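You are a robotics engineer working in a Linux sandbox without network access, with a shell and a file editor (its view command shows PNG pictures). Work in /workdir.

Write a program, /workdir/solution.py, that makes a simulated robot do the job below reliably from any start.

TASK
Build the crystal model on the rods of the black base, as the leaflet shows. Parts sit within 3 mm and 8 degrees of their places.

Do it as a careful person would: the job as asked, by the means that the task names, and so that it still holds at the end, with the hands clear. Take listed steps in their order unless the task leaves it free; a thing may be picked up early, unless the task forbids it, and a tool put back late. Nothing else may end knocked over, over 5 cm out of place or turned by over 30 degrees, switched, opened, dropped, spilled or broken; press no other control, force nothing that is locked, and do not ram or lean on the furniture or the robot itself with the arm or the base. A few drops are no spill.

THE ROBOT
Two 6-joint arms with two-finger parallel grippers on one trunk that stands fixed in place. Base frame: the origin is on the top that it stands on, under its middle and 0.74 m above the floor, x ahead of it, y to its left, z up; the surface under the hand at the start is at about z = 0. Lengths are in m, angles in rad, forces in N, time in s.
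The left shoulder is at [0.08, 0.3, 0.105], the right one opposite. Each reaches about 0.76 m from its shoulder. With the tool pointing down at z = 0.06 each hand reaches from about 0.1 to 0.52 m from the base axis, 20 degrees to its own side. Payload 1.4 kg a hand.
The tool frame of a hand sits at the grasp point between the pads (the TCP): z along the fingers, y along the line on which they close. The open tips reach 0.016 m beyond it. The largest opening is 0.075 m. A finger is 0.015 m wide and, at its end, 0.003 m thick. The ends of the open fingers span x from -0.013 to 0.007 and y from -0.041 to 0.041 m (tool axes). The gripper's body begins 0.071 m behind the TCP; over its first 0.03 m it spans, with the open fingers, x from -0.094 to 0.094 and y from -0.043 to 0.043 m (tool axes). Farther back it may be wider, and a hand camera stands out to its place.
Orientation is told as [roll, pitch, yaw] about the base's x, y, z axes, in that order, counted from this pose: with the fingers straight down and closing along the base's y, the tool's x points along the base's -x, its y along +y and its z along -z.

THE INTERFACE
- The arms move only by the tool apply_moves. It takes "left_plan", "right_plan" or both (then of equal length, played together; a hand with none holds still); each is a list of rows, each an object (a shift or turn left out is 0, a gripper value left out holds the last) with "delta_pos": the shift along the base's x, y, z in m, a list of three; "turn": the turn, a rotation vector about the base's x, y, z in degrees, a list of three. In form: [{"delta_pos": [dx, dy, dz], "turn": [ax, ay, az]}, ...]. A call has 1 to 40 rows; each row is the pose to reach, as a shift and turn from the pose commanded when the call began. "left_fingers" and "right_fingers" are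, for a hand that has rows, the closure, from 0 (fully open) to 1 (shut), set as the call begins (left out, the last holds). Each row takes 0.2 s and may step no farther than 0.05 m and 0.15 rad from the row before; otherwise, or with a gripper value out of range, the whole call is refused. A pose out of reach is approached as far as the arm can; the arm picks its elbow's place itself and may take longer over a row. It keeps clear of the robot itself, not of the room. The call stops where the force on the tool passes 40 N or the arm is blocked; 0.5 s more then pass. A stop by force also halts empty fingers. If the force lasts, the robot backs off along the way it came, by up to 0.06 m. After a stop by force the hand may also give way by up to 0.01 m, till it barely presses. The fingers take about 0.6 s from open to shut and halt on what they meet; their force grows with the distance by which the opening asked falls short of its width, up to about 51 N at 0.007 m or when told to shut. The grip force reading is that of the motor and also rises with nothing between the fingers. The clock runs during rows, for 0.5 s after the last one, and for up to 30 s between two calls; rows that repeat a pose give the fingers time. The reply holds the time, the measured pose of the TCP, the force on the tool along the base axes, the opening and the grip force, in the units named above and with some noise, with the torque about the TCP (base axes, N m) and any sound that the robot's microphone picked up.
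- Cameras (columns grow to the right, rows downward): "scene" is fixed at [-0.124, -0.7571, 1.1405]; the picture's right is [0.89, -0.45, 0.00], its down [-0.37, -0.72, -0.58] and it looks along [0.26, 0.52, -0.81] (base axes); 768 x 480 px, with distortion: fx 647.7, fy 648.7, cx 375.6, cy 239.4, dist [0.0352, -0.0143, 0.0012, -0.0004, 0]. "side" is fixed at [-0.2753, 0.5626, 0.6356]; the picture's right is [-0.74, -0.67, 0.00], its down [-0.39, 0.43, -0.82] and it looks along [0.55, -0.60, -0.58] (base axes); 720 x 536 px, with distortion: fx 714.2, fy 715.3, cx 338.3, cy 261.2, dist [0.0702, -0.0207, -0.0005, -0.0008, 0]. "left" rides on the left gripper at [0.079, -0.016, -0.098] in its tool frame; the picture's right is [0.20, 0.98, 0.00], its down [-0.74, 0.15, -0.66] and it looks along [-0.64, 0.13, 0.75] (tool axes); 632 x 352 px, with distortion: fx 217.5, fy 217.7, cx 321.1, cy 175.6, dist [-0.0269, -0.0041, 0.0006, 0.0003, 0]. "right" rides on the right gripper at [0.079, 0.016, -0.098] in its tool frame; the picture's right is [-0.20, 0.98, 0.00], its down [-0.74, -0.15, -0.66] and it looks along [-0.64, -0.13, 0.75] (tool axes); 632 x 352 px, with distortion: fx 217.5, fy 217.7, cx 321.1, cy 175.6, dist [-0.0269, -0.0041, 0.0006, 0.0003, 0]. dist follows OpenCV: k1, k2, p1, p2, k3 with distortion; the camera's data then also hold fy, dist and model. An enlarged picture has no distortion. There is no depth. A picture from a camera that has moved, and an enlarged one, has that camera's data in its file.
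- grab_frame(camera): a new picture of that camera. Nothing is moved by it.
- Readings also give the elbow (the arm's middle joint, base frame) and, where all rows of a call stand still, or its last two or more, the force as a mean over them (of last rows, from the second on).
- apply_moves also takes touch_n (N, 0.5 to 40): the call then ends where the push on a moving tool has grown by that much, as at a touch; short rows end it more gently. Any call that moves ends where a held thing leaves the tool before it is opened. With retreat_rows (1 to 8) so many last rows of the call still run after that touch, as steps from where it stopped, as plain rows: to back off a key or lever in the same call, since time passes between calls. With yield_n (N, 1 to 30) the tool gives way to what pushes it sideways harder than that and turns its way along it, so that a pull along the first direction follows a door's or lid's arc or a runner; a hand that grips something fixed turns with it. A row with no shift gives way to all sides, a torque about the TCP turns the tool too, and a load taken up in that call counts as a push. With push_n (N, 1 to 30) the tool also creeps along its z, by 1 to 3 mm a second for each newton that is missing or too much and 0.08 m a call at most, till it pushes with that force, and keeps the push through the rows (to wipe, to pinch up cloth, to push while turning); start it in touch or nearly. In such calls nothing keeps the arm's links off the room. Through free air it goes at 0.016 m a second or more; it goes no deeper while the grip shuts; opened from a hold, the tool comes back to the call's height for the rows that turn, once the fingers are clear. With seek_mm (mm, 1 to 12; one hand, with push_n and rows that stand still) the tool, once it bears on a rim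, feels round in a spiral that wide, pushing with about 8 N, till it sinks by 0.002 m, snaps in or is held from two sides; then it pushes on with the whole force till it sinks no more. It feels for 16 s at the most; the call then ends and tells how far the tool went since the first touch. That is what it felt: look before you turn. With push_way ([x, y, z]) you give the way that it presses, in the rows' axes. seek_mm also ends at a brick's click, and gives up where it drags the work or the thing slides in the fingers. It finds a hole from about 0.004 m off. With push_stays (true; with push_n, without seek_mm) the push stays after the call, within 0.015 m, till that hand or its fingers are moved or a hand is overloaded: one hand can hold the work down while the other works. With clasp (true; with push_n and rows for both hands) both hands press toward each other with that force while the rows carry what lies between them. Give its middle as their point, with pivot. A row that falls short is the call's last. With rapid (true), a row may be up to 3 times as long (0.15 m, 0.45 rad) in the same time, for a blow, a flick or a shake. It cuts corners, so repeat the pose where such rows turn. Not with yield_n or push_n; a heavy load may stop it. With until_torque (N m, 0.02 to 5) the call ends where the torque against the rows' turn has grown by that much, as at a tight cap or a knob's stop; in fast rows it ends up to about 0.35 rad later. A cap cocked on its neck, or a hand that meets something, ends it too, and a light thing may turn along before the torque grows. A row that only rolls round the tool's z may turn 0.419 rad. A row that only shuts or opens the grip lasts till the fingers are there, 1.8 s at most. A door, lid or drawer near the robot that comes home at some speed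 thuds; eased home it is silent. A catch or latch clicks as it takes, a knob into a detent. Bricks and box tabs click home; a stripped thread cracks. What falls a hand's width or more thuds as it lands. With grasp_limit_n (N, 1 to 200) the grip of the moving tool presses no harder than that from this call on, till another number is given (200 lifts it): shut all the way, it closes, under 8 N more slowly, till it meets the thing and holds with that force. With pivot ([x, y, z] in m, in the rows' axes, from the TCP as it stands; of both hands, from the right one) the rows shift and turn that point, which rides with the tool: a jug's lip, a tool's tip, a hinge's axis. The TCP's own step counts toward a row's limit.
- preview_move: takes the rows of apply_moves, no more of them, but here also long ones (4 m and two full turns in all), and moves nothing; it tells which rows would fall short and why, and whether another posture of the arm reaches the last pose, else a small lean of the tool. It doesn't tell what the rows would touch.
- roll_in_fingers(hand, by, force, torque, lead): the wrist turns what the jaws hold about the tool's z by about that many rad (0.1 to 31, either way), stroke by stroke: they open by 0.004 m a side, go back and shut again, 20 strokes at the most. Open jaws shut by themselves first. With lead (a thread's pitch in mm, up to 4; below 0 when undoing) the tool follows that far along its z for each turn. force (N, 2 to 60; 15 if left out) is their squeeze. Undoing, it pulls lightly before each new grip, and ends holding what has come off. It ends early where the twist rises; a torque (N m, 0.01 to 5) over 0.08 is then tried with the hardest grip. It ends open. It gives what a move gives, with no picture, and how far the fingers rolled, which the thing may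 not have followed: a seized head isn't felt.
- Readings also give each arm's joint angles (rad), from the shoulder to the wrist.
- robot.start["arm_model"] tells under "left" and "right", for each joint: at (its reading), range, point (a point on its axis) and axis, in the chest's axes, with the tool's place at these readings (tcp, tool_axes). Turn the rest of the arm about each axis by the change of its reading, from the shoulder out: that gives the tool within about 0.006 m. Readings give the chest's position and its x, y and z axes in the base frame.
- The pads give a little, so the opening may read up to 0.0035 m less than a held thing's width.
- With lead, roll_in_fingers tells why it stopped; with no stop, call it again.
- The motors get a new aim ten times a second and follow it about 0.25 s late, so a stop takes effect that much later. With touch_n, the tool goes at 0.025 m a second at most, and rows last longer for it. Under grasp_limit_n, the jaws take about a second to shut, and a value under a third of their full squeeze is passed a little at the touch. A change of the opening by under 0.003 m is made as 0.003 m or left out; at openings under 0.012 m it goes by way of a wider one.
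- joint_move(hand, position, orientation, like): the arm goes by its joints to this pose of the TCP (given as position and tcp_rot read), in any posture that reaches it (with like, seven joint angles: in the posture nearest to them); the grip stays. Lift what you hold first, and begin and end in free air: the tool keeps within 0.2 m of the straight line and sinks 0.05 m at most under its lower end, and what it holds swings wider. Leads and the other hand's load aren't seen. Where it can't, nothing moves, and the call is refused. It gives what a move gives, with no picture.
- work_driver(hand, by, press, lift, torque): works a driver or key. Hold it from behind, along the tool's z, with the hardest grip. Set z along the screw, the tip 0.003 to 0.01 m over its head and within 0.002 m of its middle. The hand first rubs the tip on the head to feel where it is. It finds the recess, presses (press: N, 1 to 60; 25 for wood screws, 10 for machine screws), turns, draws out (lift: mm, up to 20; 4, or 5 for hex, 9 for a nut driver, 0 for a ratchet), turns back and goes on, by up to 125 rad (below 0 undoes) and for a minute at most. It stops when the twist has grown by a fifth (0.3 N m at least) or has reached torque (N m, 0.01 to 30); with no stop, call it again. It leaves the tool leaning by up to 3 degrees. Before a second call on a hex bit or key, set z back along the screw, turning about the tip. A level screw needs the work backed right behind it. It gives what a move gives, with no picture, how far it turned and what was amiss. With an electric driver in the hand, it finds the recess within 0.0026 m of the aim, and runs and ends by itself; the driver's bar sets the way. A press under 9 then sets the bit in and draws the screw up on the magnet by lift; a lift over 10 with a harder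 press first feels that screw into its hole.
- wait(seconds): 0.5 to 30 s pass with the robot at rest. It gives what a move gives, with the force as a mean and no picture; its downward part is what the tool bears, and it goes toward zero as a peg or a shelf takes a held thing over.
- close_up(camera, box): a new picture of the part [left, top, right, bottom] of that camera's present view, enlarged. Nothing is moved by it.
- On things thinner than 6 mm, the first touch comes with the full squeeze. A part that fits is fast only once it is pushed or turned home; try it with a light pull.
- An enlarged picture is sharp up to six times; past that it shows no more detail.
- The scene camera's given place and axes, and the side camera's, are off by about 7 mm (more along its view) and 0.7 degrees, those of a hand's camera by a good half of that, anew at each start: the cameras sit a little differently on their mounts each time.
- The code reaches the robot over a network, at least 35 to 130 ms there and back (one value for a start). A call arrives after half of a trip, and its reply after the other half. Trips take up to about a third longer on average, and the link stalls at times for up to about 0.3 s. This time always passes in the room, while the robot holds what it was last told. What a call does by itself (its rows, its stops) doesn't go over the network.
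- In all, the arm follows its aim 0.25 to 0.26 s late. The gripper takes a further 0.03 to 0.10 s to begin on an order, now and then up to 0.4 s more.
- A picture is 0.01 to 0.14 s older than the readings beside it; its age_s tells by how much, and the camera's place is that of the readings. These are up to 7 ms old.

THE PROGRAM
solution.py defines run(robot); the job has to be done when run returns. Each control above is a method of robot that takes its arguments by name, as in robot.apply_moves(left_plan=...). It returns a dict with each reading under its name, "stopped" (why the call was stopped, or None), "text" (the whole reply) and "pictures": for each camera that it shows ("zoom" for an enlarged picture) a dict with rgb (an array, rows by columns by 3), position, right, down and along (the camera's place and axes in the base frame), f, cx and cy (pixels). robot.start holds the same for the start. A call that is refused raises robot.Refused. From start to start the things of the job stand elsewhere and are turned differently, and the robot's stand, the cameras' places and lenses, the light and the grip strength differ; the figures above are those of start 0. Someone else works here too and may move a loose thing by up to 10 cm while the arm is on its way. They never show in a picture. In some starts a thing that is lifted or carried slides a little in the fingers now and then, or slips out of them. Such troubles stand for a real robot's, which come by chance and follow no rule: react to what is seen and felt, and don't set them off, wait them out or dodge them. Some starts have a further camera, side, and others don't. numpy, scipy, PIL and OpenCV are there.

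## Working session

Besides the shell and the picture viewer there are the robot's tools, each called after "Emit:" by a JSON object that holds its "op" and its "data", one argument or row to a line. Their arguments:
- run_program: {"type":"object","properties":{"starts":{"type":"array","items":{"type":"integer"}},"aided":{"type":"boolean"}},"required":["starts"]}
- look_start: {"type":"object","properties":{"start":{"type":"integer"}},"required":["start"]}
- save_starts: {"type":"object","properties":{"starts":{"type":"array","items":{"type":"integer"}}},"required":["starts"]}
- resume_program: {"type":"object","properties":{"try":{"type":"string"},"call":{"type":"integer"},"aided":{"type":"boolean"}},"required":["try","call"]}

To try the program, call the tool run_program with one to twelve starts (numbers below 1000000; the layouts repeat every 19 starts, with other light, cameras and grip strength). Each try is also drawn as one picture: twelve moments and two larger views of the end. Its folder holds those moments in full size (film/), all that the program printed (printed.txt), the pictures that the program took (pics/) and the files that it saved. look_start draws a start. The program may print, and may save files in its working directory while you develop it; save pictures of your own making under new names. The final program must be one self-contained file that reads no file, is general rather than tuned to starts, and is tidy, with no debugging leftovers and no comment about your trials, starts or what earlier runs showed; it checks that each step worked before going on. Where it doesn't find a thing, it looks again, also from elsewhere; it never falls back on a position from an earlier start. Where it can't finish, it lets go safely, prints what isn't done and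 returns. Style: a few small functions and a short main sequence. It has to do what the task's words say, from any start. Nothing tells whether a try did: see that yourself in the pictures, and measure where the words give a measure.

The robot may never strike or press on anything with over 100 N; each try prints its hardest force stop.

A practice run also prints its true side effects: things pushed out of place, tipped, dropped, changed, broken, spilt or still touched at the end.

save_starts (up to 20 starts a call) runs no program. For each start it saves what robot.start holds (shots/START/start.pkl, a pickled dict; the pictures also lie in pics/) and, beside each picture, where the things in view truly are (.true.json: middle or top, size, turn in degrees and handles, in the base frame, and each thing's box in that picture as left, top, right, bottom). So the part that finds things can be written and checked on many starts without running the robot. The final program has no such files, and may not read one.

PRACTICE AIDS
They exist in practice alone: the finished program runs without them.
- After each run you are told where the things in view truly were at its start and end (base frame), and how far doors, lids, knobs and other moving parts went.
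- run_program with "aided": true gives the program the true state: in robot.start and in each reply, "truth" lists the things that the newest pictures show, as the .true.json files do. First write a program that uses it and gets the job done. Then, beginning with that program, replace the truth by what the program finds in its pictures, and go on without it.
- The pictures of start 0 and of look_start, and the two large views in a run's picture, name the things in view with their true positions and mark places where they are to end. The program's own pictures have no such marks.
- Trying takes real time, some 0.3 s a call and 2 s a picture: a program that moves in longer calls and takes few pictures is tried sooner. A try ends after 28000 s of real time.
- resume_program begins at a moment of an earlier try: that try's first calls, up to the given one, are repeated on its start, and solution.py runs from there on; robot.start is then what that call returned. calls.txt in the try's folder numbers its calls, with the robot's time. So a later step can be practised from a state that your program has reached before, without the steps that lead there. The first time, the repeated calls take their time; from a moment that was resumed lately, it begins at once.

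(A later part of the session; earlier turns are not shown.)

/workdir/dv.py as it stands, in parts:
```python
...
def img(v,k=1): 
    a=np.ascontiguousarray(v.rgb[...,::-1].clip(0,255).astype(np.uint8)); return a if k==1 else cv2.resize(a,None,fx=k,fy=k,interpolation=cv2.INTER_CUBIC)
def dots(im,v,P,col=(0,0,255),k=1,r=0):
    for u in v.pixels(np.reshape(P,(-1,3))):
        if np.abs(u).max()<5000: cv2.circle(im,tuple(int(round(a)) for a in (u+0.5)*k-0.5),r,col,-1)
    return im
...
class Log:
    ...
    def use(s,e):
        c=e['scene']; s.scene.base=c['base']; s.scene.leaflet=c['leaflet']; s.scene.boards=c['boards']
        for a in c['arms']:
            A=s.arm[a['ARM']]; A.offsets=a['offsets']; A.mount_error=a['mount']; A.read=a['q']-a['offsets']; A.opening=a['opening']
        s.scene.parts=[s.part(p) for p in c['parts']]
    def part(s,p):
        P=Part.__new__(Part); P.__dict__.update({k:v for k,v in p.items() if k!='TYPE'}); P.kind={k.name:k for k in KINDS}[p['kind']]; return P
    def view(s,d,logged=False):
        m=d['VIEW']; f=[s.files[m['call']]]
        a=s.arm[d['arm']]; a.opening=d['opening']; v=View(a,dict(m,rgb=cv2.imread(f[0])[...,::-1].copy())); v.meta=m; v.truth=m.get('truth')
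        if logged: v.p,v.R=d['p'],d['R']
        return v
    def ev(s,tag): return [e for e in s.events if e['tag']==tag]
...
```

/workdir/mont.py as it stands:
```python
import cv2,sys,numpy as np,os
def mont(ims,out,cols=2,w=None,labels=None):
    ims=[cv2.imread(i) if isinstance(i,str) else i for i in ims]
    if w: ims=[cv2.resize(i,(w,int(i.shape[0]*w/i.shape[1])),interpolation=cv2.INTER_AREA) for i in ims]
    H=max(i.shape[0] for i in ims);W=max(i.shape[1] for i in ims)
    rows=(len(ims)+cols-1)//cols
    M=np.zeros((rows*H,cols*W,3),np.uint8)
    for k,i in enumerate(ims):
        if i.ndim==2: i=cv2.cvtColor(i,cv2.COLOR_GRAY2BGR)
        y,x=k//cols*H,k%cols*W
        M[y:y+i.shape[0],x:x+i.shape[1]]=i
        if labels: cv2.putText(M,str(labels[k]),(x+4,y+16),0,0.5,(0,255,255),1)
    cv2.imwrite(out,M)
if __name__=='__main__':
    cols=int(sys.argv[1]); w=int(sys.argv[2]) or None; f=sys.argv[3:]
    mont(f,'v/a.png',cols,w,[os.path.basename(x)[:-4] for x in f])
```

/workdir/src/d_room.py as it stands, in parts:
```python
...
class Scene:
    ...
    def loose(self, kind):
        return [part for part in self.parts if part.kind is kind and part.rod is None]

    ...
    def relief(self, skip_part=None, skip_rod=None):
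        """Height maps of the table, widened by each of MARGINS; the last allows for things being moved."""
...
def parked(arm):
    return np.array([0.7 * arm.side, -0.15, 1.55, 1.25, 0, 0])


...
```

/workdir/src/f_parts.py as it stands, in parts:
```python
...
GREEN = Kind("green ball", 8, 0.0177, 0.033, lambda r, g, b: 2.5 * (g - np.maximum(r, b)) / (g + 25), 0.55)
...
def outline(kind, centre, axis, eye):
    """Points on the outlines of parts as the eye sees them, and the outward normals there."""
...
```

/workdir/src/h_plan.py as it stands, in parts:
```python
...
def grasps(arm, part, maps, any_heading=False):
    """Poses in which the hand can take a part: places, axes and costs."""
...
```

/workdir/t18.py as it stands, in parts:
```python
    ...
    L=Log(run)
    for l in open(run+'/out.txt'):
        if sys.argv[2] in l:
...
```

Emit:
{"op": "run_program", "data": {
  "starts": [67,68,69,70,71,72,73,74,75,76,77,96]
}}

```text
start 67: the program ran to its end; ended at 1085 s after 787 calls; force stops 0; side effects: none; picture: runs/014_start67/film.png
truly, at the start (base frame, m): model base middle [0.364, 0.078, 0.067], turned -96.0 degrees; green ball middle [0.289, 0.387, 0.017], turned 118.0 degrees; green ball middle [0.361, 0.207, 0.029], turned 151.0 degrees; white spacer middle [0.436, 0.238, 0.04], turned -88.0 degrees; green ball middle [0.495, 0.238, 0.017], turned -88.0 degrees; green ball middle [0.514, 0.345, 0.018], turned -123.0 degrees; white spacer middle [0.434, 0.298, 0.04], turned -88.0 degrees; green ball middle [0.488, -0.29, 0.017], turned 89.0 degrees; green ball middle [0.315, -0.334, 0.017], turned 1.0 degrees; white spacer middle [0.44, -0.2, 0.04], turned -90.0 degrees; green ball middle [0.51, -0.201, 0.017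], turned -14.0 degrees; green ball middle [0.301, -0.084, 0.017], turned 88.0 degrees; white spacer middle [0.44, -0.14, 0.04], turned -90.0 degrees; orange spacer middle [0.405, 0.495, 0.023], turned -32.0 degrees; purple ball middle [0.372, -0.014, 0.016], turned -141.0 degrees; peg board middle [0.398, 0.327, 0.012], turned -88.0 degrees
truly, at the end (base frame, m): model base middle [0.364, 0.078, 0.067], turned -96.0 degrees; green ball middle [0.414, 0.118, 0.029], turned 113.0 degrees; green ball middle [0.315, 0.038, 0.029], turned 176.0 degrees; white spacer middle [0.414, 0.118, 0.074], turned -69.0 degrees; green ball middle [0.495, 0.238, 0.017], turned -88.0 degrees; green ball middle [0.324, 0.127, 0.119], turned -164.0 degrees; white spacer middle [0.324, 0.127, 0.074], turned -72.0 degrees; green ball middle [0.405, 0.029, 0.119], turned 166.0 degrees; green ball middle [0.405, 0.028, 0.029], turned 28.0 degrees; white spacer middle [0.405, 0.028, 0.074], turned -64.0 degrees; green ball middle [0.414, 0.118, 0.119], turned 2.0 degrees; green ball middle [0.324, 0.127, 0.029], turned 62.0 degrees; white spacer middle [0.315, 0.038, 0.074], turned -69.0 degrees; orange spacer middle [0.364, 0.078, 0.035], turned 171.0 degrees; purple ball middle [0.364, 0.078, 0.074], turned -160.0 degrees; peg board middle [0.397, 0.328, 0.012], turned -88.0 degrees
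Trying again: the views of the base do not agree
Trying again: no green ball can be taken
Trying again: no green ball can be taken
Trying again: no green ball can be taken
Trying again: no green ball can be taken
Trying again: no green ball can be taken
Trying again: no green ball can be taken
Trying again: no green ball can be taken
Trying again: no green ball can be taken
Trying again: no green ball can be taken
Trying again: no green ball can be taken
Trying again: no green ball can be taken
Trying again: no green ball can be taken
Not done: green ball on rod 1

start 68: the program ran to its end; ended at 927 s after 693 calls; force stops 0; side effects: none; picture: runs/014_start68/film.png
truly, at the start (base frame, m): model base middle [0.412, -0.032, 0.067], turned -85.0 degrees; green ball middle [0.385, 0.312, 0.029], turned -22.0 degrees; green ball middle [0.184, 0.13, 0.017], turned 47.0 degrees; white spacer middle [0.4, 0.106, 0.04], turned -92.0 degrees; green ball middle [0.355, 0.125, 0.029], turned -48.0 degrees; green ball middle [0.326, 0.383, 0.017], turned 174.0 degrees; white spacer middle [0.402, 0.166, 0.04], turned -92.0 degrees; green ball middle [0.367, -0.235, 0.029], turned 159.0 degrees; green ball middle [0.288, -0.241, 0.017], turned -139.0 degrees; white spacer middle [0.398, -0.318, 0.04], turned -98.0 degrees; green ball middle [0.287, -0.031, 0.017], turned -33.0 degrees; green ball middle [0.535, -0.304, 0.017], turned 114.0 degrees; white spacer middle [0.406, -0.259, 0.04], turned -98.0 degrees; orange spacer middle [0.508, 0.142, 0.023], turned 13.0 degrees; purple ball middle [0.439, -0.178, 0.027], turned -56.0 degrees; peg board middle [0.367, -0.284, 0.012], turned -98.0 degrees
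truly, at the end (base frame, m): model base middle [0.412, -0.032, 0.067], turned -85.0 degrees; green ball middle [0.454, 0.017, 0.119], turned -38.0 degrees; green ball middle [0.372, -0.081, 0.029], turned 14.0 degrees; white spacer middle [0.461, -0.073, 0.074], turned -57.0 degrees; green ball middle [0.461, -0.073, 0.029], turned -22.0 degrees; green ball middle [0.372, -0.081, 0.119], turned 150.0 degrees; white spacer middle [0.453, 0.016, 0.074], turned -56.0 degrees; green ball middle [0.453, 0.016, 0.029], turned 134.0 degrees; green ball middle [0.364, 0.009, 0.119], turned -74.0 degrees; white spacer middle [0.364, 0.009, 0.074], turned -109.0 degrees; green ball middle [0.364, 0.008, 0.029], turned -27.0 degrees; green ball middle [0.461, -0.073, 0.119], turned 120.0 degrees; white spacer middle [0.371, -0.081, 0.074], turned -109.0 degrees; orange spacer middle [0.412, -0.033, 0.035], turned -43.0 degrees; purple ball middle [0.412, -0.032, 0.074], turned -51.0 degrees; peg board middle [0.366, -0.284, 0.012], turned -98.0 degrees
The model is built.

start 69: the program ran to its end; ended at 1081 s after 731 calls; force stops 0; side effects: none; picture: runs/014_start69/film.png
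truly, at the start (base frame, m): model base middle [0.311, 0.056, 0.067], turned -179.0 degrees; green ball middle [0.224, 0.209, 0.017], turned 154.0 degrees; green ball middle [0.27, 0.346, 0.017], turned -112.0 degrees; white spacer middle [0.401, 0.219, 0.04], turned -87.0 degrees; green ball middle [0.273, 0.422, 0.017], turned -168.0 degrees; green ball middle [0.485, 0.313, 0.017], turned -35.0 degrees; white spacer middle [0.399, 0.279, 0.04], turned -87.0 degrees; green ball middle [0.25, -0.077, 0.017], turned 35.0 degrees; green ball middle [0.235, -0.36, 0.017], turned -178.0 degrees; white spacer middle [0.421, -0.231, 0.04], turned -93.0 degrees; green ball middle [0.456, 0.061, 0.017], turned 157.0 degrees; green ball middle [0.435, -0.277, 0.029], turned 133.0 degrees; white spacer middle [0.425, -0.171, 0.04], turned -93.0 degrees; orange spacer middle [0.487, 0.265, 0.023], turned -87.0 degrees; purple ball middle [0.448, -0.035, 0.016], turned -9.0 degrees; peg board middle [0.362, 0.308, 0.012], turned -87.0 degrees
truly, at the end (base frame, m): model base middle [0.259, 0.096, 0.067], turned -179.0 degrees; green ball middle [0.304, 0.141, 0.029], turned -154.0 degrees; green ball middle [0.214, 0.14, 0.119], turned -152.0 degrees; white spacer middle [0.215, 0.05, 0.074], turned -98.0 degrees; green ball middle [0.215, 0.05, 0.029], turned 173.0 degrees; green ball middle [0.214, 0.14, 0.029], turned -77.0 degrees; white spacer middle [0.304, 0.141, 0.074], turned -85.0 degrees; green ball middle [0.215, 0.05, 0.119], turned 37.0 degrees; green ball middle [0.305, 0.051, 0.119], turned -156.0 degrees; white spacer middle [0.305, 0.051, 0.074], turned -2.0 degrees; green ball middle [0.304, 0.141, 0.119], turned 140.0 degrees; green ball middle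 [0.305, 0.051, 0.029], turned 145.0 degrees; white spacer middle [0.214, 0.14, 0.074], turned -94.0 degrees; orange spacer middle [0.26, 0.096, 0.035], turned -75.0 degrees; purple ball middle [0.259, 0.096, 0.074], turned 134.0 degrees; peg board middle [0.362, 0.309, 0.012], turned -87.0 degrees
Trying again: the white spacer could not be lined up with the rod
The model is built.

start 70: the program ran to its end; ended at 1062 s after 749 calls; force stops 0; side effects: none; picture: runs/014_start70/film.png
truly, at the start (base frame, m): model base middle [0.421, -0.09, 0.067], turned -91.0 degrees; green ball middle [0.275, 0.259, 0.017], turned 124.0 degrees; green ball middle [0.441, 0.228, 0.029], turned 178.0 degrees; white spacer middle [0.448, 0.112, 0.04], turned -99.0 degrees; green ball middle [0.513, 0.195, 0.017], turned 5.0 degrees; green ball middle [0.29, 0.124, 0.017], turned -14.0 degrees; white spacer middle [0.458, 0.171, 0.04], turned -99.0 degrees; green ball middle [0.299, -0.197, 0.017], turned 80.0 degrees; green ball middle [0.508, -0.34, 0.017], turned 35.0 degrees; white spacer middle [0.416, -0.397, 0.04], turned -94.0 degrees; green ball middle [0.288, -0.078, 0.017], turned -55.0 degrees; green ball middle [0.405, -0.459, 0.029], turned -59.0 degrees; white spacer middle [0.421, -0.337, 0.04], turned -94.0 degrees; orange spacer middle [0.46, 0.033, 0.023], turned 63.0 degrees; purple ball middle [0.375, -0.313, 0.027], turned -103.0 degrees; peg board middle [0.384, -0.364, 0.012], turned -94.0 degrees
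truly, at the end (base frame, m): model base middle [0.421, -0.09, 0.067], turned -91.0 degrees; green ball middle [0.375, -0.134, 0.119], turned 147.0 degrees; white spacer middle [0.466, -0.045, 0.074], turned -98.0 degrees; green ball middle [0.376, -0.045, 0.119], turned -55.0 degrees; green ball middle [0.466, -0.045, 0.029], turned -34.0 degrees; white spacer middle [0.375, -0.135, 0.074], turned -97.0 degrees; green ball middle [0.376, -0.045, 0.029], turned 60.0 degrees; green ball middle [0.465, -0.136, 0.119], turned 76.0 degrees; white spacer middle [0.376, -0.045, 0.074], turned -104.0 degrees; green ball middle [0.466, -0.046, 0.119], turned -36.0 degrees; green ball middle [0.465, -0.136, 0.029], turned -8.0 degrees; white spacer middle [0.465, -0.136, 0.074], turned -17.0 degrees; orange spacer middle [0.421, -0.09, 0.035], turned 94.0 degrees; purple ball middle [0.421, -0.09, 0.074], turned -72.0 degrees; peg board middle [0.382, -0.364, 0.012], turned -94.0 degrees; peg board middle [0.429, 0.206, 0.012], turned -99.0 degrees
Trying again: the green ball is no longer as it was
Trying again: no free way for the left arm
Trying again: the white spacer is no longer as it was
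The model is built.

start 71: the program ran to its end; ended at 1087 s after 764 calls; force stops 0; side effects: none; picture: runs/014_start71/film.png
truly, at the start (base frame, m): model base middle [0.303, 0.138, 0.067], turned 8.0 degrees; green ball middle [0.238, 0.412, 0.017], turned 54.0 degrees; green ball middle [0.245, 0.284, 0.017], turned 104.0 degrees; white spacer middle [0.405, 0.274, 0.04], turned -88.0 degrees; green ball middle [0.412, 0.504, 0.017], turned -115.0 degrees; green ball middle [0.242, 0.011, 0.017], turned 12.0 degrees; white spacer middle [0.403, 0.334, 0.04], turned -88.0 degrees; green ball middle [0.285, -0.285, 0.017], turned 151.0 degrees; green ball middle [0.441, 0.172, 0.017], turned -18.0 degrees; white spacer middle [0.39, -0.15, 0.04], turned -90.0 degrees; green ball middle [0.343, -0.213, 0.029], turned 102.0 degrees; green ball middle [0.435, 0.088, 0.017], turned 134.0 degrees; white spacer middle [0.39, -0.09, 0.04], turned -90.0 degrees; orange spacer middle [0.461, 0.436, 0.023], turned 148.0 degrees; purple ball middle [0.371, 0.023, 0.015], turned -103.0 degrees; peg board middle [0.367, 0.363, 0.012], turned -88.0 degrees
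truly, at the end (base frame, m): model base middle [0.303, 0.138, 0.067], turned 8.0 degrees; green ball middle [0.266, 0.087, 0.119], turned -79.0 degrees; green ball middle [0.253, 0.176, 0.029], turned 151.0 degrees; white spacer middle [0.341, 0.19, 0.074], turned -63.0 degrees; green ball middle [0.266, 0.087, 0.029], turned 112.0 degrees; green ball middle [0.354, 0.101, 0.029], turned -1.0 degrees; white spacer middle [0.265, 0.087, 0.074], turned -144.0 degrees; green ball middle [0.252, 0.176, 0.119], turned 169.0 degrees; green ball middle [0.342, 0.189, 0.119], turned -72.0 degrees; white spacer middle [0.252, 0.176, 0.074], turned -40.0 degrees; green ball middle [0.355, 0.1, 0.119], turned 150.0 degrees; green ball middle [0.341, 0.19, 0.029], turned 162.0 degrees; white spacer middle [0.354, 0.1, 0.074], turned -126.0 degrees; orange spacer middle [0.304, 0.138, 0.035], turned 142.0 degrees; purple ball middle [0.303, 0.138, 0.074], turned -18.0 degrees; peg board middle [0.366, 0.364, 0.012], turned -88.0 degrees
Trying again: the green ball is no longer as it was
Trying again: the green ball is no longer as it was
Trying again: the green ball is no longer as it was
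Trying again: the green ball is no longer as it was
The model is built.

start 72: the program ran to its end; ended at 996 s after 694 calls; force stops 0; side effects: none; picture: runs/014_start72/film.png
truly, at the start (base frame, m): model base middle [0.43, 0.054, 0.067], turned -98.0 degrees; green ball middle [0.3, 0.233, 0.017], turned 0.0 degrees; green ball middle [0.317, 0.406, 0.017], turned -171.0 degrees; white spacer middle [0.44, 0.23, 0.04], turned -90.0 degrees; green ball middle [0.507, 0.316, 0.017], turned -16.0 degrees; green ball middle [0.296, 0.315, 0.017], turned 31.0 degrees; white spacer middle [0.44, 0.29, 0.04], turned -90.0 degrees; green ball middle [0.401, -0.072, 0.029], turned -170.0 degrees; green ball middle [0.291, 0.07, 0.017], turned 121.0 degrees; white spacer middle [0.44, -0.2, 0.04], turned -90.0 degrees; green ball middle [0.341, -0.324, 0.017], turned -98.0 degrees; green ball middle [0.401, -0.34, 0.017], turned 103.0 degrees; white spacer middle [0.44, -0.14, 0.04], turned -90.0 degrees; orange spacer middle [0.465, 0.389, 0.035], turned 6.0 degrees; purple ball middle [0.288, -0.061, 0.015], turned -127.0 degrees; peg board middle [0.405, 0.32, 0.012], turned -90.0 degrees
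truly, at the end (base frame, m): model base middle [0.43, 0.054, 0.067], turned -98.0 degrees; green ball middle [0.392, 0.106, 0.119], turned -19.0 degrees; green ball middle [0.379, 0.017, 0.119], turned 140.0 degrees; white spacer middle [0.392, 0.106, 0.074], turned -150.0 degrees; green ball middle [0.481, 0.092, 0.119], turned -125.0 degrees; green ball middle [0.392, 0.106, 0.029], turned -20.0 degrees; white spacer middle [0.481, 0.092, 0.074], turned -88.0 degrees; green ball middle [0.481, 0.092, 0.029], turned 113.0 degrees; green ball middle [0.468, 0.004, 0.029], turned 83.0 degrees; white spacer middle [0.468, 0.003, 0.074], turned -10.0 degrees; green ball middle [0.379, 0.016, 0.029], turned -66.0 degrees; green ball middle [0.468, 0.003, 0.119], turned -146.0 degrees; white spacer middle [0.379, 0.016, 0.074], turned -105.0 degrees; orange spacer middle [0.43, 0.055, 0.035], turned -111.0 degrees; purple ball middle [0.43, 0.054, 0.074], turned -155.0 degrees; peg board middle [0.404, 0.32, 0.012], turned -90.0 degrees
The model is built.

start 73: the program ran to its end; ended at 956 s after 678 calls; force stops 0; side effects: none; picture: runs/014_start73/film.png
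truly, at the start (base frame, m): model base middle [0.291, 0.109, 0.067], turned 2.0 degrees; green ball middle [0.292, 0.499, 0.017], turned 27.0 degrees; green ball middle [0.299, 0.417, 0.017], turned 78.0 degrees; white spacer middle [0.472, 0.288, 0.04], turned -86.0 degrees; green ball middle [0.373, 0.55, 0.017], turned 153.0 degrees; green ball middle [0.445, 0.458, 0.029], turned -146.0 degrees; white spacer middle [0.468, 0.348, 0.04], turned -86.0 degrees; green ball middle [0.499, -0.202, 0.017], turned 41.0 degrees; green ball middle [0.316, -0.111, 0.017], turned 176.0 degrees; white spacer middle [0.44, -0.15, 0.04], turned -90.0 degrees; green ball middle [0.493, -0.002, 0.017], turned -69.0 degrees; green ball middle [0.395, -0.235, 0.029], turned -124.0 degrees; white spacer middle [0.44, -0.09, 0.04], turned -90.0 degrees; orange spacer middle [0.421, 0.312, 0.035], turned -136.0 degrees; purple ball middle [0.487, 0.191, 0.015], turned -158.0 degrees; peg board middle [0.431, 0.376, 0.012], turned -86.0 degrees
truly, at the end (base frame, m): model base middle [0.291, 0.109, 0.067], turned 2.0 degrees; green ball middle [0.244, 0.152, 0.029], turned 28.0 degrees; green ball middle [0.335, 0.156, 0.119], turned 99.0 degrees; white spacer middle [0.335, 0.156, 0.074], turned -165.0 degrees; green ball middle [0.335, 0.156, 0.029], turned 142.0 degrees; green ball middle [0.249, 0.063, 0.029], turned -138.0 degrees; white spacer middle [0.248, 0.062, 0.074], turned -176.0 degrees; green ball middle [0.339, 0.066, 0.119], turned 102.0 degrees; green ball middle [0.338, 0.066, 0.029], turned -133.0 degrees; white spacer middle [0.244, 0.152, 0.074], turned -108.0 degrees; green ball middle [0.249, 0.062, 0.119], turned -109.0 degrees; green ball middle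 [0.245, 0.152, 0.119], turned -44.0 degrees; white spacer middle [0.338, 0.066, 0.074], turned -7.0 degrees; orange spacer middle [0.292, 0.109, 0.035], turned 116.0 degrees; purple ball middle [0.292, 0.109, 0.074], turned -98.0 degrees; peg board middle [0.431, 0.376, 0.012], turned -87.0 degrees
The model is built.

start 74: the program ran to its end; ended at 964 s after 699 calls; force stops 0; side effects: none; picture: runs/014_start74/film.png
truly, at the start (base frame, m): model base middle [0.33, 0.058, 0.067], turned 89.0 degrees; green ball middle [0.361, 0.427, 0.017], turned 176.0 degrees; green ball middle [0.245, 0.197, 0.017], turned 104.0 degrees; white spacer middle [0.39, 0.18, 0.04], turned -90.0 degrees; green ball middle [0.236, 0.317, 0.017], turned -19.0 degrees; green ball middle [0.217, 0.423, 0.017], turned 66.0 degrees; white spacer middle [0.39, 0.24, 0.04], turned -90.0 degrees; green ball middle [0.389, -0.381, 0.017], turned 19.0 degrees; green ball middle [0.259, -0.344, 0.017], turned -83.0 degrees; white spacer middle [0.39, -0.25, 0.04], turned -90.0 degrees; green ball middle [0.378, -0.083, 0.017], turned -30.0 degrees; green ball middle [0.344, -0.179, 0.029], turned 104.0 degrees; white spacer middle [0.39, -0.19, 0.04], turned -90.0 degrees; orange spacer middle [0.462, 0.306, 0.023], turned -62.0 degrees; purple ball middle [0.269, -0.063, 0.015], turned -173.0 degrees; peg board middle [0.355, 0.27, 0.012], turned -90.0 degrees
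truly, at the end (base frame, m): model base middle [0.33, 0.058, 0.067], turned 89.0 degrees; green ball middle [0.286, 0.104, 0.029], turned -166.0 degrees; green ball middle [0.284, 0.014, 0.029], turned 137.0 degrees; white spacer middle [0.377, 0.102, 0.074], turned -156.0 degrees; green ball middle [0.376, 0.102, 0.119], turned -121.0 degrees; green ball middle [0.376, 0.102, 0.029], turned -69.0 degrees; white spacer middle [0.284, 0.014, 0.074], turned -108.0 degrees; green ball middle [0.374, 0.012, 0.029], turned 48.0 degrees; green ball middle [0.284, 0.014, 0.119], turned -73.0 degrees; white spacer middle [0.374, 0.012, 0.074], turned -119.0 degrees; green ball middle [0.374, 0.012, 0.119], turned -58.0 degrees; green ball middle [0.286, 0.104, 0.119], turned 123.0 degrees; white spacer middle [0.286, 0.104, 0.074], turned 34.0 degrees; orange spacer middle [0.331, 0.058, 0.035], turned -12.0 degrees; purple ball middle [0.33, 0.058, 0.074], turned -164.0 degrees; peg board middle [0.355, 0.272, 0.012], turned -90.0 degrees
Trying again: the green ball is no longer as it was
The model is built.

start 75: the program ran to its end; ended at 1053 s after 709 calls; force stops 0; side effects: none; picture: runs/014_start75/film.png
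truly, at the start (base frame, m): model base middle [0.368, -0.031, 0.067], turned 12.0 degrees; green ball middle [0.363, 0.113, 0.029], turned 25.0 degrees; green ball middle [0.435, 0.307, 0.029], turned 98.0 degrees; white spacer middle [0.427, 0.128, 0.04], turned -94.0 degrees; green ball middle [0.51, 0.297, 0.017], turned 111.0 degrees; green ball middle [0.28, 0.27, 0.017], turned 58.0 degrees; white spacer middle [0.431, 0.188, 0.04], turned -94.0 degrees; green ball middle [0.41, -0.387, 0.029], turned 122.0 degrees; green ball middle [0.459, -0.271, 0.017], turned -56.0 degrees; white spacer middle [0.403, -0.303, 0.04], turned -88.0 degrees; green ball middle [0.201, -0.299, 0.017], turned -168.0 degrees; green ball middle [0.238, -0.32, 0.017], turned -49.0 degrees; white spacer middle [0.401, -0.243, 0.04], turned -88.0 degrees; orange spacer middle [0.418, 0.395, 0.023], turned 78.0 degrees; purple ball middle [0.302, -0.185, 0.027], turned 141.0 degrees; peg board middle [0.367, -0.274, 0.012], turned -88.0 degrees
truly, at the end (base frame, m): model base middle [0.368, -0.031, 0.067], turned 12.0 degrees; green ball middle [0.315, 0.005, 0.029], turned 26.0 degrees; green ball middle [0.403, 0.023, 0.029], turned 86.0 degrees; white spacer middle [0.316, 0.004, 0.074], turned -62.0 degrees; green ball middle [0.403, 0.023, 0.119], turned 25.0 degrees; green ball middle [0.333, -0.084, 0.029], turned 60.0 degrees; white spacer middle [0.404, 0.022, 0.074], turned -73.0 degrees; green ball middle [0.422, -0.066, 0.029], turned -157.0 degrees; green ball middle [0.421, -0.065, 0.119], turned 25.0 degrees; white spacer middle [0.333, -0.084, 0.074], turned -86.0 degrees; green ball middle [0.315, 0.004, 0.119], turned -76.0 degrees; green ball middle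 [0.333, -0.084, 0.119], turned 33.0 degrees; white spacer middle [0.422, -0.066, 0.074], turned -100.0 degrees; orange spacer middle [0.368, -0.031, 0.035], turned -81.0 degrees; purple ball middle [0.369, -0.031, 0.074], turned 122.0 degrees; peg board middle [0.365, -0.274, 0.012], turned -88.0 degrees
Trying again: the green ball is no longer as it was
Trying again: the white spacer is no longer as it was
The model is built.

start 76: the program ran to its end; ended at 967 s after 670 calls; force stops 0; side effects: none; picture: runs/014_start76/film.png
truly, at the start (base frame, m): model base middle [0.305, -0.042, 0.067], turned -86.0 degrees; green ball middle [0.402, 0.246, 0.017], turned -105.0 degrees; green ball middle [0.2, 0.155, 0.029], turned -145.0 degrees; white spacer middle [0.297, 0.098, 0.04], turned -88.0 degrees; green ball middle [0.171, -0.004, 0.017], turned 170.0 degrees; green ball middle [0.261, 0.383, 0.017], turned -167.0 degrees; white spacer middle [0.295, 0.158, 0.04], turned -88.0 degrees; green ball middle [0.244, -0.237, 0.029], turned 56.0 degrees; green ball middle [0.175, -0.095, 0.017], turned 71.0 degrees; white spacer middle [0.298, -0.343, 0.04], turned -100.0 degrees; green ball middle [0.37, -0.247, 0.017], turned 132.0 degrees; green ball middle [0.167, -0.31, 0.017], turned -74.0 degrees; white spacer middle [0.309, -0.284, 0.04], turned -100.0 degrees; orange spacer middle [0.403, 0.322, 0.023], turned -121.0 degrees; purple ball middle [0.206, -0.44, 0.015], turned 60.0 degrees; peg board middle [0.269, -0.307, 0.012], turned -100.0 degrees
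truly, at the end (base frame, m): model base middle [0.305, -0.042, 0.067], turned -86.0 degrees; green ball middle [0.347, 0.006, 0.029], turned 136.0 degrees; green ball middle [0.258, 0.0, 0.029], turned -133.0 degrees; white spacer middle [0.347, 0.006, 0.074], turned -132.0 degrees; green ball middle [0.353, -0.084, 0.029], turned 131.0 degrees; green ball middle [0.348, 0.006, 0.119], turned 64.0 degrees; white spacer middle [0.264, -0.09, 0.074], turned -35.0 degrees; green ball middle [0.264, -0.09, 0.119], turned 148.0 degrees; green ball middle [0.264, -0.09, 0.029], turned 12.0 degrees; white spacer middle [0.353, -0.084, 0.074], turned -38.0 degrees; green ball middle [0.353, -0.084, 0.119], turned -146.0 degrees; green ball middle [0.257, 0.0, 0.119], turned 18.0 degrees; white spacer middle [0.258, 0.0, 0.074], turned -38.0 degrees; orange spacer middle [0.305, -0.042, 0.035], turned 133.0 degrees; purple ball middle [0.306, -0.042, 0.074], turned -137.0 degrees; peg board middle [0.269, -0.307, 0.012], turned -100.0 degrees
The model is built.

start 77: the program ran to its end; ended at 1097 s after 795 calls; force stops 0; side effects: none; picture: runs/014_start77/film.png
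truly, at the start (base frame, m): model base middle [0.441, 0.005, 0.067], turned -100.0 degrees; green ball middle [0.366, 0.382, 0.029], turned 8.0 degrees; green ball middle [0.455, 0.359, 0.017], turned 37.0 degrees; white spacer middle [0.363, 0.2, 0.04], turned -100.0 degrees; green ball middle [0.284, 0.091, 0.017], turned 104.0 degrees; green ball middle [0.505, 0.212, 0.017], turned 107.0 degrees; white spacer middle [0.373, 0.259, 0.04], turned -100.0 degrees; green ball middle [0.312, -0.088, 0.017], turned 28.0 degrees; green ball middle [0.279, -0.208, 0.017], turned 97.0 degrees; white spacer middle [0.48, -0.255, 0.04], turned -93.0 degrees; green ball middle [0.364, -0.363, 0.017], turned 43.0 degrees; green ball middle [0.449, -0.42, 0.017], turned -168.0 degrees; white spacer middle [0.483, -0.195, 0.04], turned -93.0 degrees; orange spacer middle [0.252, 0.286, 0.006], turned -88.0 degrees; purple ball middle [0.396, -0.199, 0.027], turned 18.0 degrees; peg board middle [0.344, 0.295, 0.012], turned -100.0 degrees
truly, at the end (base frame, m): model base middle [0.441, 0.005, 0.067], turned -100.0 degrees; green ball middle [0.493, 0.041, 0.029], turned 17.0 degrees; green ball middle [0.388, -0.031, 0.119], turned -36.0 degrees; white spacer middle [0.389, -0.031, 0.074], turned -137.0 degrees; green ball middle [0.405, 0.058, 0.029], turned 135.0 degrees; green ball middle [0.477, -0.047, 0.119], turned -8.0 degrees; white spacer middle [0.494, 0.041, 0.074], turned -128.0 degrees; green ball middle [0.389, -0.031, 0.029], turned 48.0 degrees; green ball middle [0.493, 0.042, 0.119], turned 108.0 degrees; white spacer middle [0.405, 0.057, 0.074], turned 28.0 degrees; green ball middle [0.477, -0.047, 0.029], turned 83.0 degrees; green ball middle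 [0.405, 0.057, 0.119], turned 5.0 degrees; white spacer middle [0.477, -0.047, 0.074], turned -6.0 degrees; orange spacer middle [0.441, 0.005, 0.035], turned 56.0 degrees; purple ball middle [0.441, 0.005, 0.074], turned 25.0 degrees; peg board middle [0.342, 0.295, 0.012], turned -100.0 degrees
The model is built.

start 96: the program ran to its end; ended at 568 s after 358 calls; force stops 0; side effects: none; picture: runs/014_start96/film.png
truly, at the start (base frame, m): model base middle [0.441, 0.005, 0.067], turned -100.0 degrees; green ball middle [0.366, 0.382, 0.029], turned 8.0 degrees; green ball middle [0.455, 0.359, 0.017], turned 37.0 degrees; white spacer middle [0.363, 0.2, 0.04], turned -100.0 degrees; green ball middle [0.284, 0.091, 0.017], turned 104.0 degrees; green ball middle [0.505, 0.212, 0.017], turned 107.0 degrees; white spacer middle [0.373, 0.259, 0.04], turned -100.0 degrees; green ball middle [0.312, -0.088, 0.017], turned 28.0 degrees; green ball middle [0.279, -0.208, 0.017], turned 97.0 degrees; white spacer middle [0.48, -0.255, 0.04], turned -93.0 degrees; green ball middle [0.364, -0.363, 0.017], turned 43.0 degrees; green ball middle [0.449, -0.429, 0.017], turned 172.0 degrees; white spacer middle [0.483, -0.195, 0.04], turned -93.0 degrees; orange spacer middle [0.252, 0.286, 0.006], turned -88.0 degrees; purple ball middle [0.396, -0.199, 0.027], turned 18.0 degrees; peg board middle [0.344, 0.295, 0.012], turned -100.0 degrees
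truly, at the end (base frame, m): model base middle [0.441, 0.005, 0.067], turned -100.0 degrees; green ball middle [0.366, 0.382, 0.029], turned 8.0 degrees; green ball middle [0.455, 0.359, 0.017], turned 37.0 degrees; white spacer middle [0.363, 0.2, 0.04], turned -100.0 degrees; green ball middle [0.284, 0.091, 0.017], turned 104.0 degrees; green ball middle [0.505, 0.212, 0.017], turned 107.0 degrees; white spacer middle [0.373, 0.259, 0.04], turned -100.0 degrees; green ball middle [0.312, -0.088, 0.017], turned 28.0 degrees; green ball middle [0.279, -0.208, 0.017], turned 97.0 degrees; white spacer middle [0.48, -0.255, 0.04], turned -93.0 degrees; green ball middle [0.364, -0.363, 0.017], turned 43.0 degrees; green ball middle [0.449, -0.429, 0.017], turned 172.0 degrees; white spacer middle [0.483, -0.195, 0.04], turned -93.0 degrees; orange spacer middle [0.262, 0.014, 0.006], turned -100.0 degrees; purple ball middle [0.396, -0.199, 0.027], turned 18.0 degrees; peg board middle [0.344, 0.295, 0.012], turned -100.0 degrees
Trying again: the orange spacer is no longer as it was
Trying again: the orange spacer is no longer as it was
Trying again: the orange spacer is no longer as it was
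Trying again: the orange spacer is no longer as it was
Trying again: the orange spacer is no longer as it was
Trying again: the orange spacer is no longer as it was
Trying again: the orange spacer is no longer as it was
Trying again: the orange spacer is no longer as it was
Trying again: the orange spacer is no longer as it was
Trying again: the orange spacer is no longer as it was
Trying again: the orange spacer is no longer as it was
Not done: orange spacer on rod 0, purple ball on rod 0, green ball on rod 4, green ball on rod 3, green ball on rod 2, green ball on rod 1, white spacer on rod 4, white spacer on rod 3, white spacer on rod 2, white spacer on rod 1, green ball on rod 4, green ball on rod 3, green ball on rod 2, green ball on rod 1
```

```bash
cd /workdir && grep -v "sink\|   rod\|   held\|sight base" runs/014_start96/out.txt | cut -c1-200 | tail -42 | head -24; echo; grep -h "misfit" runs/014_start*/out.txt | cut -c1-150; cat > t28.py <<'E'
from dv import *
ims=[]
for run in sorted(glob.glob('runs/014*')):
    L=Log(run); T=[int(l.split()[0][1:]) for l in open(run+'/out.txt') if 'no longer as it was' in l]
    for e in L.ev('loose'):
        if e['call'] not in T[:5]: continue
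        P=L.part(e['part']); v=L.view(e['view'],True); im=img(v); dots(im,v,outline(P.kind,P.centre[None],P.axis[None],v.p)[0],r=1); dots(im,v,e['point'],(255,0,255),r=4); dots(im,v,P.centre+P.axis*P.kind.half,(0,255,255),r=3);im=im[:,90:542].copy()
        cv2.putText(im,'%s %d %.2f %.2f'%(run[-2:],e['call'],e['score'],e['clarity']),(5,25),0,0.8,(0,255,255),2); ims.append(im)
        print(run[-2:],[l[:170] for l in open(run+'/out.txt') if l.startswith('[%d '%e['call']) and 'pick' in l][0].split(']',1)[1].strip(),P.axis.round(2))
print(len(ims)); mont(ims[:35],'v/a.png',5,300)
E
python3 t28.py
```

```text
[116 222s cpu39 real337] inspect white spacer 0.65 [0.368  0.262  0.0405] (array([0.3706, 0.2631, 0.0403]), array([-0.0022, -0.0008,  1.    ]))
[118 224s cpu39 real340] inspect white spacer 0.62 [0.36   0.202  0.0405] (array([0.3609, 0.2014, 0.0393]), array([0.0002, 0.0013, 1.    ]))
[120 227s cpu40 real343] inspect white spacer 0.54 [ 0.478  -0.194   0.0405] (array([ 0.4799, -0.1945,  0.0405]), array([-0.0034, -0.0027,  1.    ]))
[122 230s cpu41 real347] inspect white spacer 0.48 [ 0.474  -0.256   0.0405] (array([ 0.4762, -0.256 ,  0.0385]), array([ 0.0003, -0.0012,  1.    ]))
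[126 236s cpu42 real354] pick orange spacer left at [0.247  0.291  0.0045] [0.9995 0.0323 0.0003] seen [-20.4417  -2.2808  17.241 ] False lean 15.0
[126 236s cpu42 real354] TROUBLE the orange spacer is no longer as it was
[141 261s cpu44 real379] inspect orange spacer 0.95 [0.264 0.29  0.007] (array([0.2477, 0.2883, 0.0045]), array([-0.9993, -0.0383,  0.0056]))
[145 268s cpu46 real387] pick orange spacer left at [0.2477 0.2883 0.0045] [-0.9993 -0.0383  0.0056] seen [-18.3168   0.7657  17.4293] False lean 0.0
[145 268s cpu46 real387] TROUBLE the orange spacer is no longer as it was
[159 287s cpu48 real408] inspect orange spacer 0.94 [0.24  0.29  0.007] (array([0.2483, 0.2919, 0.0045]), array([-0.9996, -0.0295,  0.0002]))
[163 293s cpu50 real415] pick orange spacer left at [0.2483 0.2919 0.0045] [-0.9996 -0.0295  0.0002] seen [-20.4754  -3.0744  22.6796] False lean 5.0
[163 293s cpu50 real415] TROUBLE the orange spacer is no longer as it was
[179 314s cpu52 real443] inspect orange spacer 0.95 [0.264 0.29  0.007] (array([0.2474, 0.2895, 0.0044]), array([0.999 , 0.0439, 0.0011]))
[183 320s cpu53 real450] pick orange spacer left at [0.2474 0.2895 0.0044] [0.999  0.0439 0.0011] seen [-20.7432  -1.4865  18.5976] False lean 15.0
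[183 320s cpu53 real450] TROUBLE the orange spacer is no longer as it was
[197 340s cpu55 real480] inspect orange spacer 0.92 [0.26  0.29  0.007] (array([0.2481, 0.292 , 0.0044]), array([0.9993, 0.0378, 0.0001]))
[201 347s cpu57 real491] pick orange spacer left at [0.2481 0.292  0.0044] [0.9993 0.0378 0.0001] seen [-19.4493  -3.4055  18.158 ] False lean 0.0
[201 347s cpu57 real491] TROUBLE the orange spacer is no longer as it was
[215 364s cpu59 real516] inspect orange spacer 0.92 [0.266 0.29  0.007] (array([0.2476, 0.291 , 0.0044]), array([-0.9994, -0.0353,  0.0007]))
[219 369s cpu60 real524] pick orange spacer left at [0.2476 0.291  0.0044] [-0.9994 -0.0353  0.0007] seen [-18.2977  -2.2184  17.6001] False lean 5.0
[219 369s cpu60 real524] TROUBLE the orange spacer is no longer as it was
[235 393s cpu63 real555] inspect orange spacer 0.93 [0.264 0.29  0.007] (array([0.248 , 0.2918, 0.0044]), array([-0.9996, -0.0271,  0.0006]))
[239 399s cpu65 real564] pick orange spacer left at [0.248  0.2918 0.0044] [-0.9996 -0.0271  0.0006] seen [-18.828   -3.0985  18.7291] False lean 0.0
[239 399s cpu65 real564] TROUBLE the orange spacer is no longer as it was

[49 106s cpu20 real175] misfit mm [ 0.9  2.1  7.2  6.3  0.3  3.1  1.3  1.4  2.8 40.9  3.4  2.9  0.8  1.8]
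[106 215s cpu42 real340] misfit mm [ 1.1  3.4  1.3  1.9  4.8  4.5  1.8  1.1  1.4  1.   2.8  2.3  1.3 13.6]
[49 100s cpu19 real160] misfit mm [3.  0.4 5.9 1.9 1.7 2.  1.9 1.9 0.8 1.3 2.  0.5 2.5 1.9]
[54 114s cpu24 real192] misfit mm [ 1.   1.3  1.7  0.9  2.   0.9  0.8  1.8  1.6  1.3 14.8  1.1  1.2  1.3]
[49 101s cpu21 real162] misfit mm [2.2 4.  1.1 1.9 3.1 8.3 1.4 1.1 0.9 1.2 0.5 2.  2.1 1.4]
[49 96s cpu20 real153] misfit mm [9.7 1.  1.5 1.2 0.9 1.9 1.9 3.2 2.2 0.9 2.6 2.8 1.9 3.2]
[49 116s cpu20 real181] misfit mm [ 3.   3.1  3.1  2.1  2.2  2.  12.4  8.3  0.5  1.4  0.8  1.1  0.9  3.7]
[49 103s cpu20 real169] misfit mm [1.7 0.6 5.4 0.9 4.8 1.4 1.  2.4 0.7 1.8 0.9 3.1 1.2 3.2]
[49 102s cpu21 real169] misfit mm [2.4 1.4 0.9 3.8 1.4 1.9 1.8 1.1 0.6 3.6 4.9 1.9 3.5 1. ]
[52 124s cpu24 real195] misfit mm [3.2 1.1 3.7 5.2 2.  2.4 1.7 3.2 1.4 1.1 2.3 1.5 0.3 1.4]
[49 106s cpu20 real168] misfit mm [2.7 6.9 3.8 0.4 1.5 1.6 2.  3.2 2.4 2.  1.6 3.  0.9 1.9]
[49 107s cpu20 real167] misfit mm [0.9 1.2 1.9 3.7 2.3 2.9 1.3 1.3 0.6 1.  1.9 0.1 2.5 1.3]
[49 104s cpu20 real170] misfit mm [0.3 2.  0.9 7.5 1.4 1.5 1.2 2.  0.5 1.3 1.7 3.9 0.6 0.4]
70 pick green ball left at [ 0.2971 -0.0765  0.017 ] [-0.0081 -0.0088  0.9999] seen None False lean 45.0 [ 0.6  -0.14  0.78]
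70 pick white spacer left at [0.4648 0.1741 0.0376] [ 0.0002 -0.      1.    ] seen None False lean 45.0 [0. 0. 1.]
71 pick green ball left at [ 0.3334 -0.2216  0.0266] [ 0.0259 -0.0076  0.9996] seen [14.4577  2.2016 10.0149] False lean 45.0 [ 0.62 -0.03  0.78]
71 pick green ball left at [0.448  0.1658 0.0145] [-0.0047  0.0124  0.9999] seen None False lean 35.0 [0.21 0.06 0.98]
71 pick green ball left at [ 0.3337 -0.2217  0.0267] [0.026  0.0012 0.9997] seen [ 8.4228  2.0731 10.5001] False lean 50.0 [0.74 0.14 0.66]
71 pick green ball left at [ 0.3328 -0.2243  0.0266] [0.0111 0.0038 0.9999] seen [12.4163  3.6565 10.1587] False lean 50.0 [ 0.55 -0.15  0.82]
74 pick green ball left at [ 0.3474 -0.1816  0.0287] [ 0.0026 -0.0002  1.    ] seen [11.484  -1.9737  5.731 ] False lean 45.0 [ 0.64 -0.16  0.75]
75 pick green ball right at [0.2737 0.2748 0.0148] [ 0.0143 -0.0166  0.9998] seen [9.2155 2.5021 8.2044] False lean 45.0 [-0.02  0.02  1.  ]
75 pick white spacer right at [0.4244 0.135  0.0386] [-0.0004 -0.0024  1.    ] seen [ 28.3939  16.1135 -24.0541] False lean 35.0 [-0.82 -0.57  0.  ]
96 pick orange spacer left at [0.247  0.291  0.0045] [0.9995 0.0323 0.0003] seen [-20.4417  -2.2808  17.241 ] False lean 15.0 [-0.01 -0.02  1.  ]
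96 pick orange spacer left at [0.2477 0.2883 0.0045] [-0.9993 -0.0383  0.0056] seen [-18.3168   0.7657  17.4293] False lean 0.0 [ 0.01 -0.05  1.  ]
96 pick orange spacer left at [0.2483 0.2919 0.0045] [-0.9996 -0.0295  0.0002] seen [-20.4754  -3.0744  22.6796] False lean 5.0 [ 0.03 -0.03  1.  ]
96 pick orange spacer left at [0.2474 0.2895 0.0044] [0.999  0.0439 0.0011] seen [-20.7432  -1.4865  18.5976] False lean 15.0 [ 0.   -0.04  1.  ]
96 pick orange spacer left at [0.2481 0.292  0.0044] [0.9993 0.0378 0.0001] seen [-19.4493  -3.4055  18.158 ] False lean 0.0 [ 0.   -0.02  1.  ]
14
```

View /workdir/v/a.png

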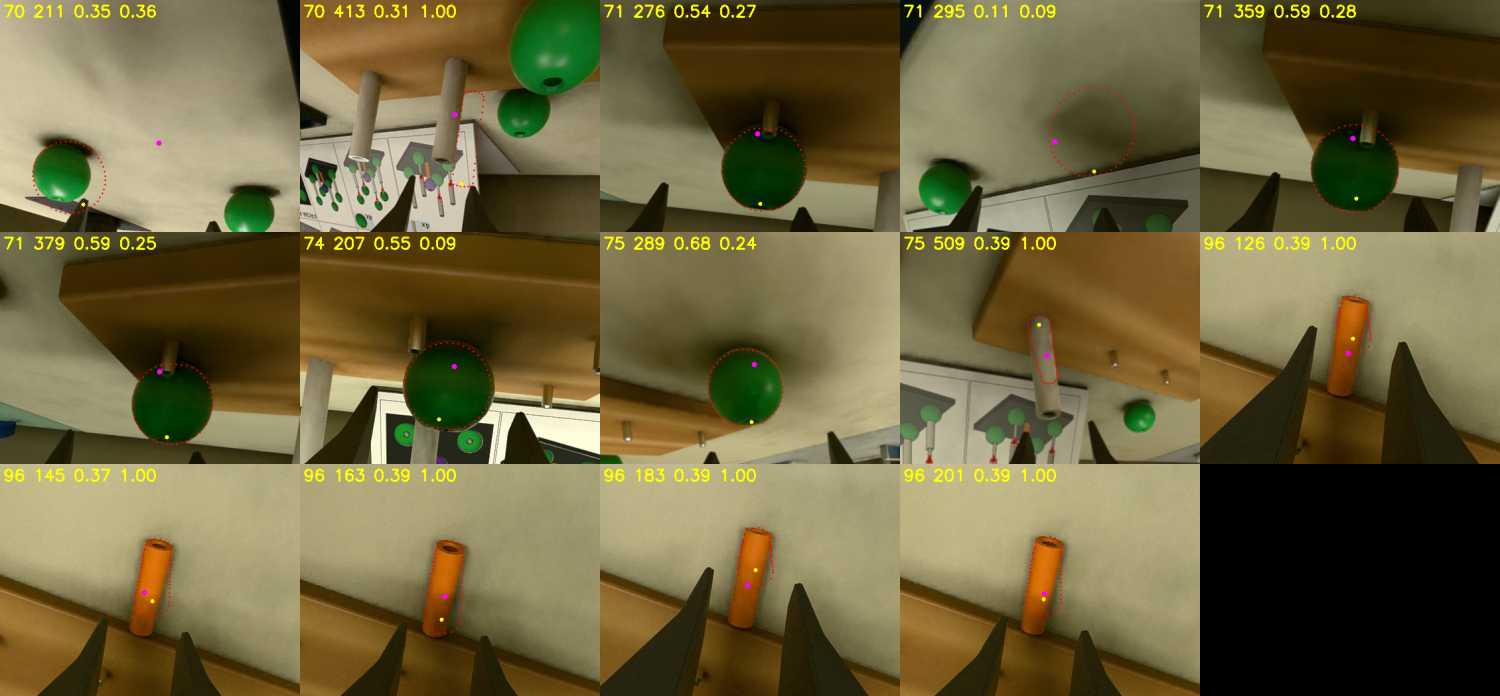

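```bash
cd /workdir && cat > t29.py <<'E'
from dv import *
L=Log('014_start67'); L.use(L.ev('done')[-1]); S=L.scene
print(S.leaflet,S.boards,S.base); P=S.loose(GREEN)[0]; print(P.centre,P.axis)
for a in S.arms: a.read=parked(a)-a.offsets
m=S.relief(skip_part=P)
for a in S.arms:
    h=grasps(a,P,m,True); print(a.name,len(h[0]),np.sort(h[2])[:5])
for e in L.ev('cal'): print(e['scene']['leaflet'])
E
python3 t29.py; grep "pick\|TROUBLE\|set down" runs/014_start67/out.txt | cut -c1-180 | head -22
```

```text
[0.5123 0.0752 0.105 ] [array([ 0.408, -0.162,  0.   ]), array([0.388 , 0.342 , 0.0698])] [ 0.365   0.0871  0.      0.      0.     -0.0748]
[0.4879 0.2548 0.0144] [0.9921 0.0757 0.0999]
left 0 []
right 0 []
[0.5123 0.0752 0.105 ]
[49 106s cpu20 real175] TROUBLE the views of the base do not agree
[187 338s cpu65 real494] pick orange spacer left at [0.3905 0.5108 0.0217] [ 0.01   -0.0312  0.9995] seen [-1.472   0.94   -2.0803] True lean 25.0
[225 392s cpu70 real583] pick purple ball right at [ 0.3741 -0.0073  0.0134] [ 0.5682 -0.8157  0.1084] seen [-0.2802  3.4847  1.0339] True lean 40.0
[250 427s cpu72 real635] set down [ 0.2904 -0.1636  0.014 ] [-0.4451  0.0922  0.8907] (array([ 0.2786, -0.1644,  0.0148]), array([-0.914 ,  0.0713,  0.3993]))
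[255 441s cpu73 real650] pick purple ball left at [ 0.2786 -0.1644  0.0148] [-0.914   0.0713  0.3993] seen [-3.2838  2.5122  3.7901] False lean 35.0
[296 490s cpu78 real729] pick green ball left at [0.2759 0.4031 0.0145] [ 0.0119 -0.0241  0.9996] seen [-1.0114 -3.31   -1.2116] True lean 40.0
[349 554s cpu84 real832] pick green ball right at [ 0.3275 -0.3312  0.0162] [0.0025 0.0061 1.    ] seen [ 1.5207  3.244  -0.372 ] False lean 45.0
[394 612s cpu89 real929] pick green ball left at [ 0.307  -0.0778  0.0169] [ 0.015  -0.0002  0.9999] seen [-4.9952  0.1722  2.3812] False lean 45.0
[435 663s cpu94 real1008] pick green ball left at [0.3554 0.2209 0.0247] [ 0.0027 -0.0116  0.9999] seen [ 0.4706 -0.5268  1.6208] True lean 20.0
[476 709s cpu98 real1086] pick white spacer left at [0.4288 0.256  0.0368] [-0.0018 -0.0106  0.9999] seen [ 3.1691 -3.4463 -2.7868] False lean 25.0
[520 762s cpu101 real1155] pick white spacer right at [ 0.4476 -0.1896  0.0391] [0.0052 0.0127 0.9999] seen [ 4.1489  0.5113 -1.8944] False lean 35.0
[555 805s cpu104 real1202] pick white spacer left at [0.4252 0.315  0.0355] [ 0.0063 -0.0186  0.9998] seen [0.3347 0.2572 0.3904] True lean 25.0
[591 851s cpu108 real1266] pick white spacer left at [ 0.4458 -0.1289  0.0396] [-0.0022  0.0172  0.9998] seen [ 0.0318 -2.6955  1.4107] True lean 35.0
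[632 900s cpu111 real1339] pick green ball right at [ 0.5189 -0.1897  0.0145] [0.0053 0.0053 1.    ] seen [ 0.212  -0.5152 -0.4452] True lean 45.0
[666 940s cpu114 real1390] pick green ball right at [ 0.499  -0.2801  0.0145] [0.0148 0.004  0.9999] seen [ 1.4655  0.0302 -0.2845] True lean 30.0
[706 990s cpu117 real1470] pick green ball left at [0.5038 0.364  0.0145] [-0.4652 -0.019   0.885 ] seen [ 0.0377 -0.0784 -1.8829] True lean 40.0
[737 1023s cpu120 real1530] TROUBLE no green ball can be taken
[741 1028s cpu121 real1536] TROUBLE no green ball can be taken
[745 1033s cpu121 real1542] TROUBLE no green ball can be taken
[749 1037s cpu122 real1547] TROUBLE no green ball can be taken
[753 1042s cpu123 real1552] TROUBLE no green ball can be taken
[757 1046s cpu123 real1558] TROUBLE no green ball can be taken
```

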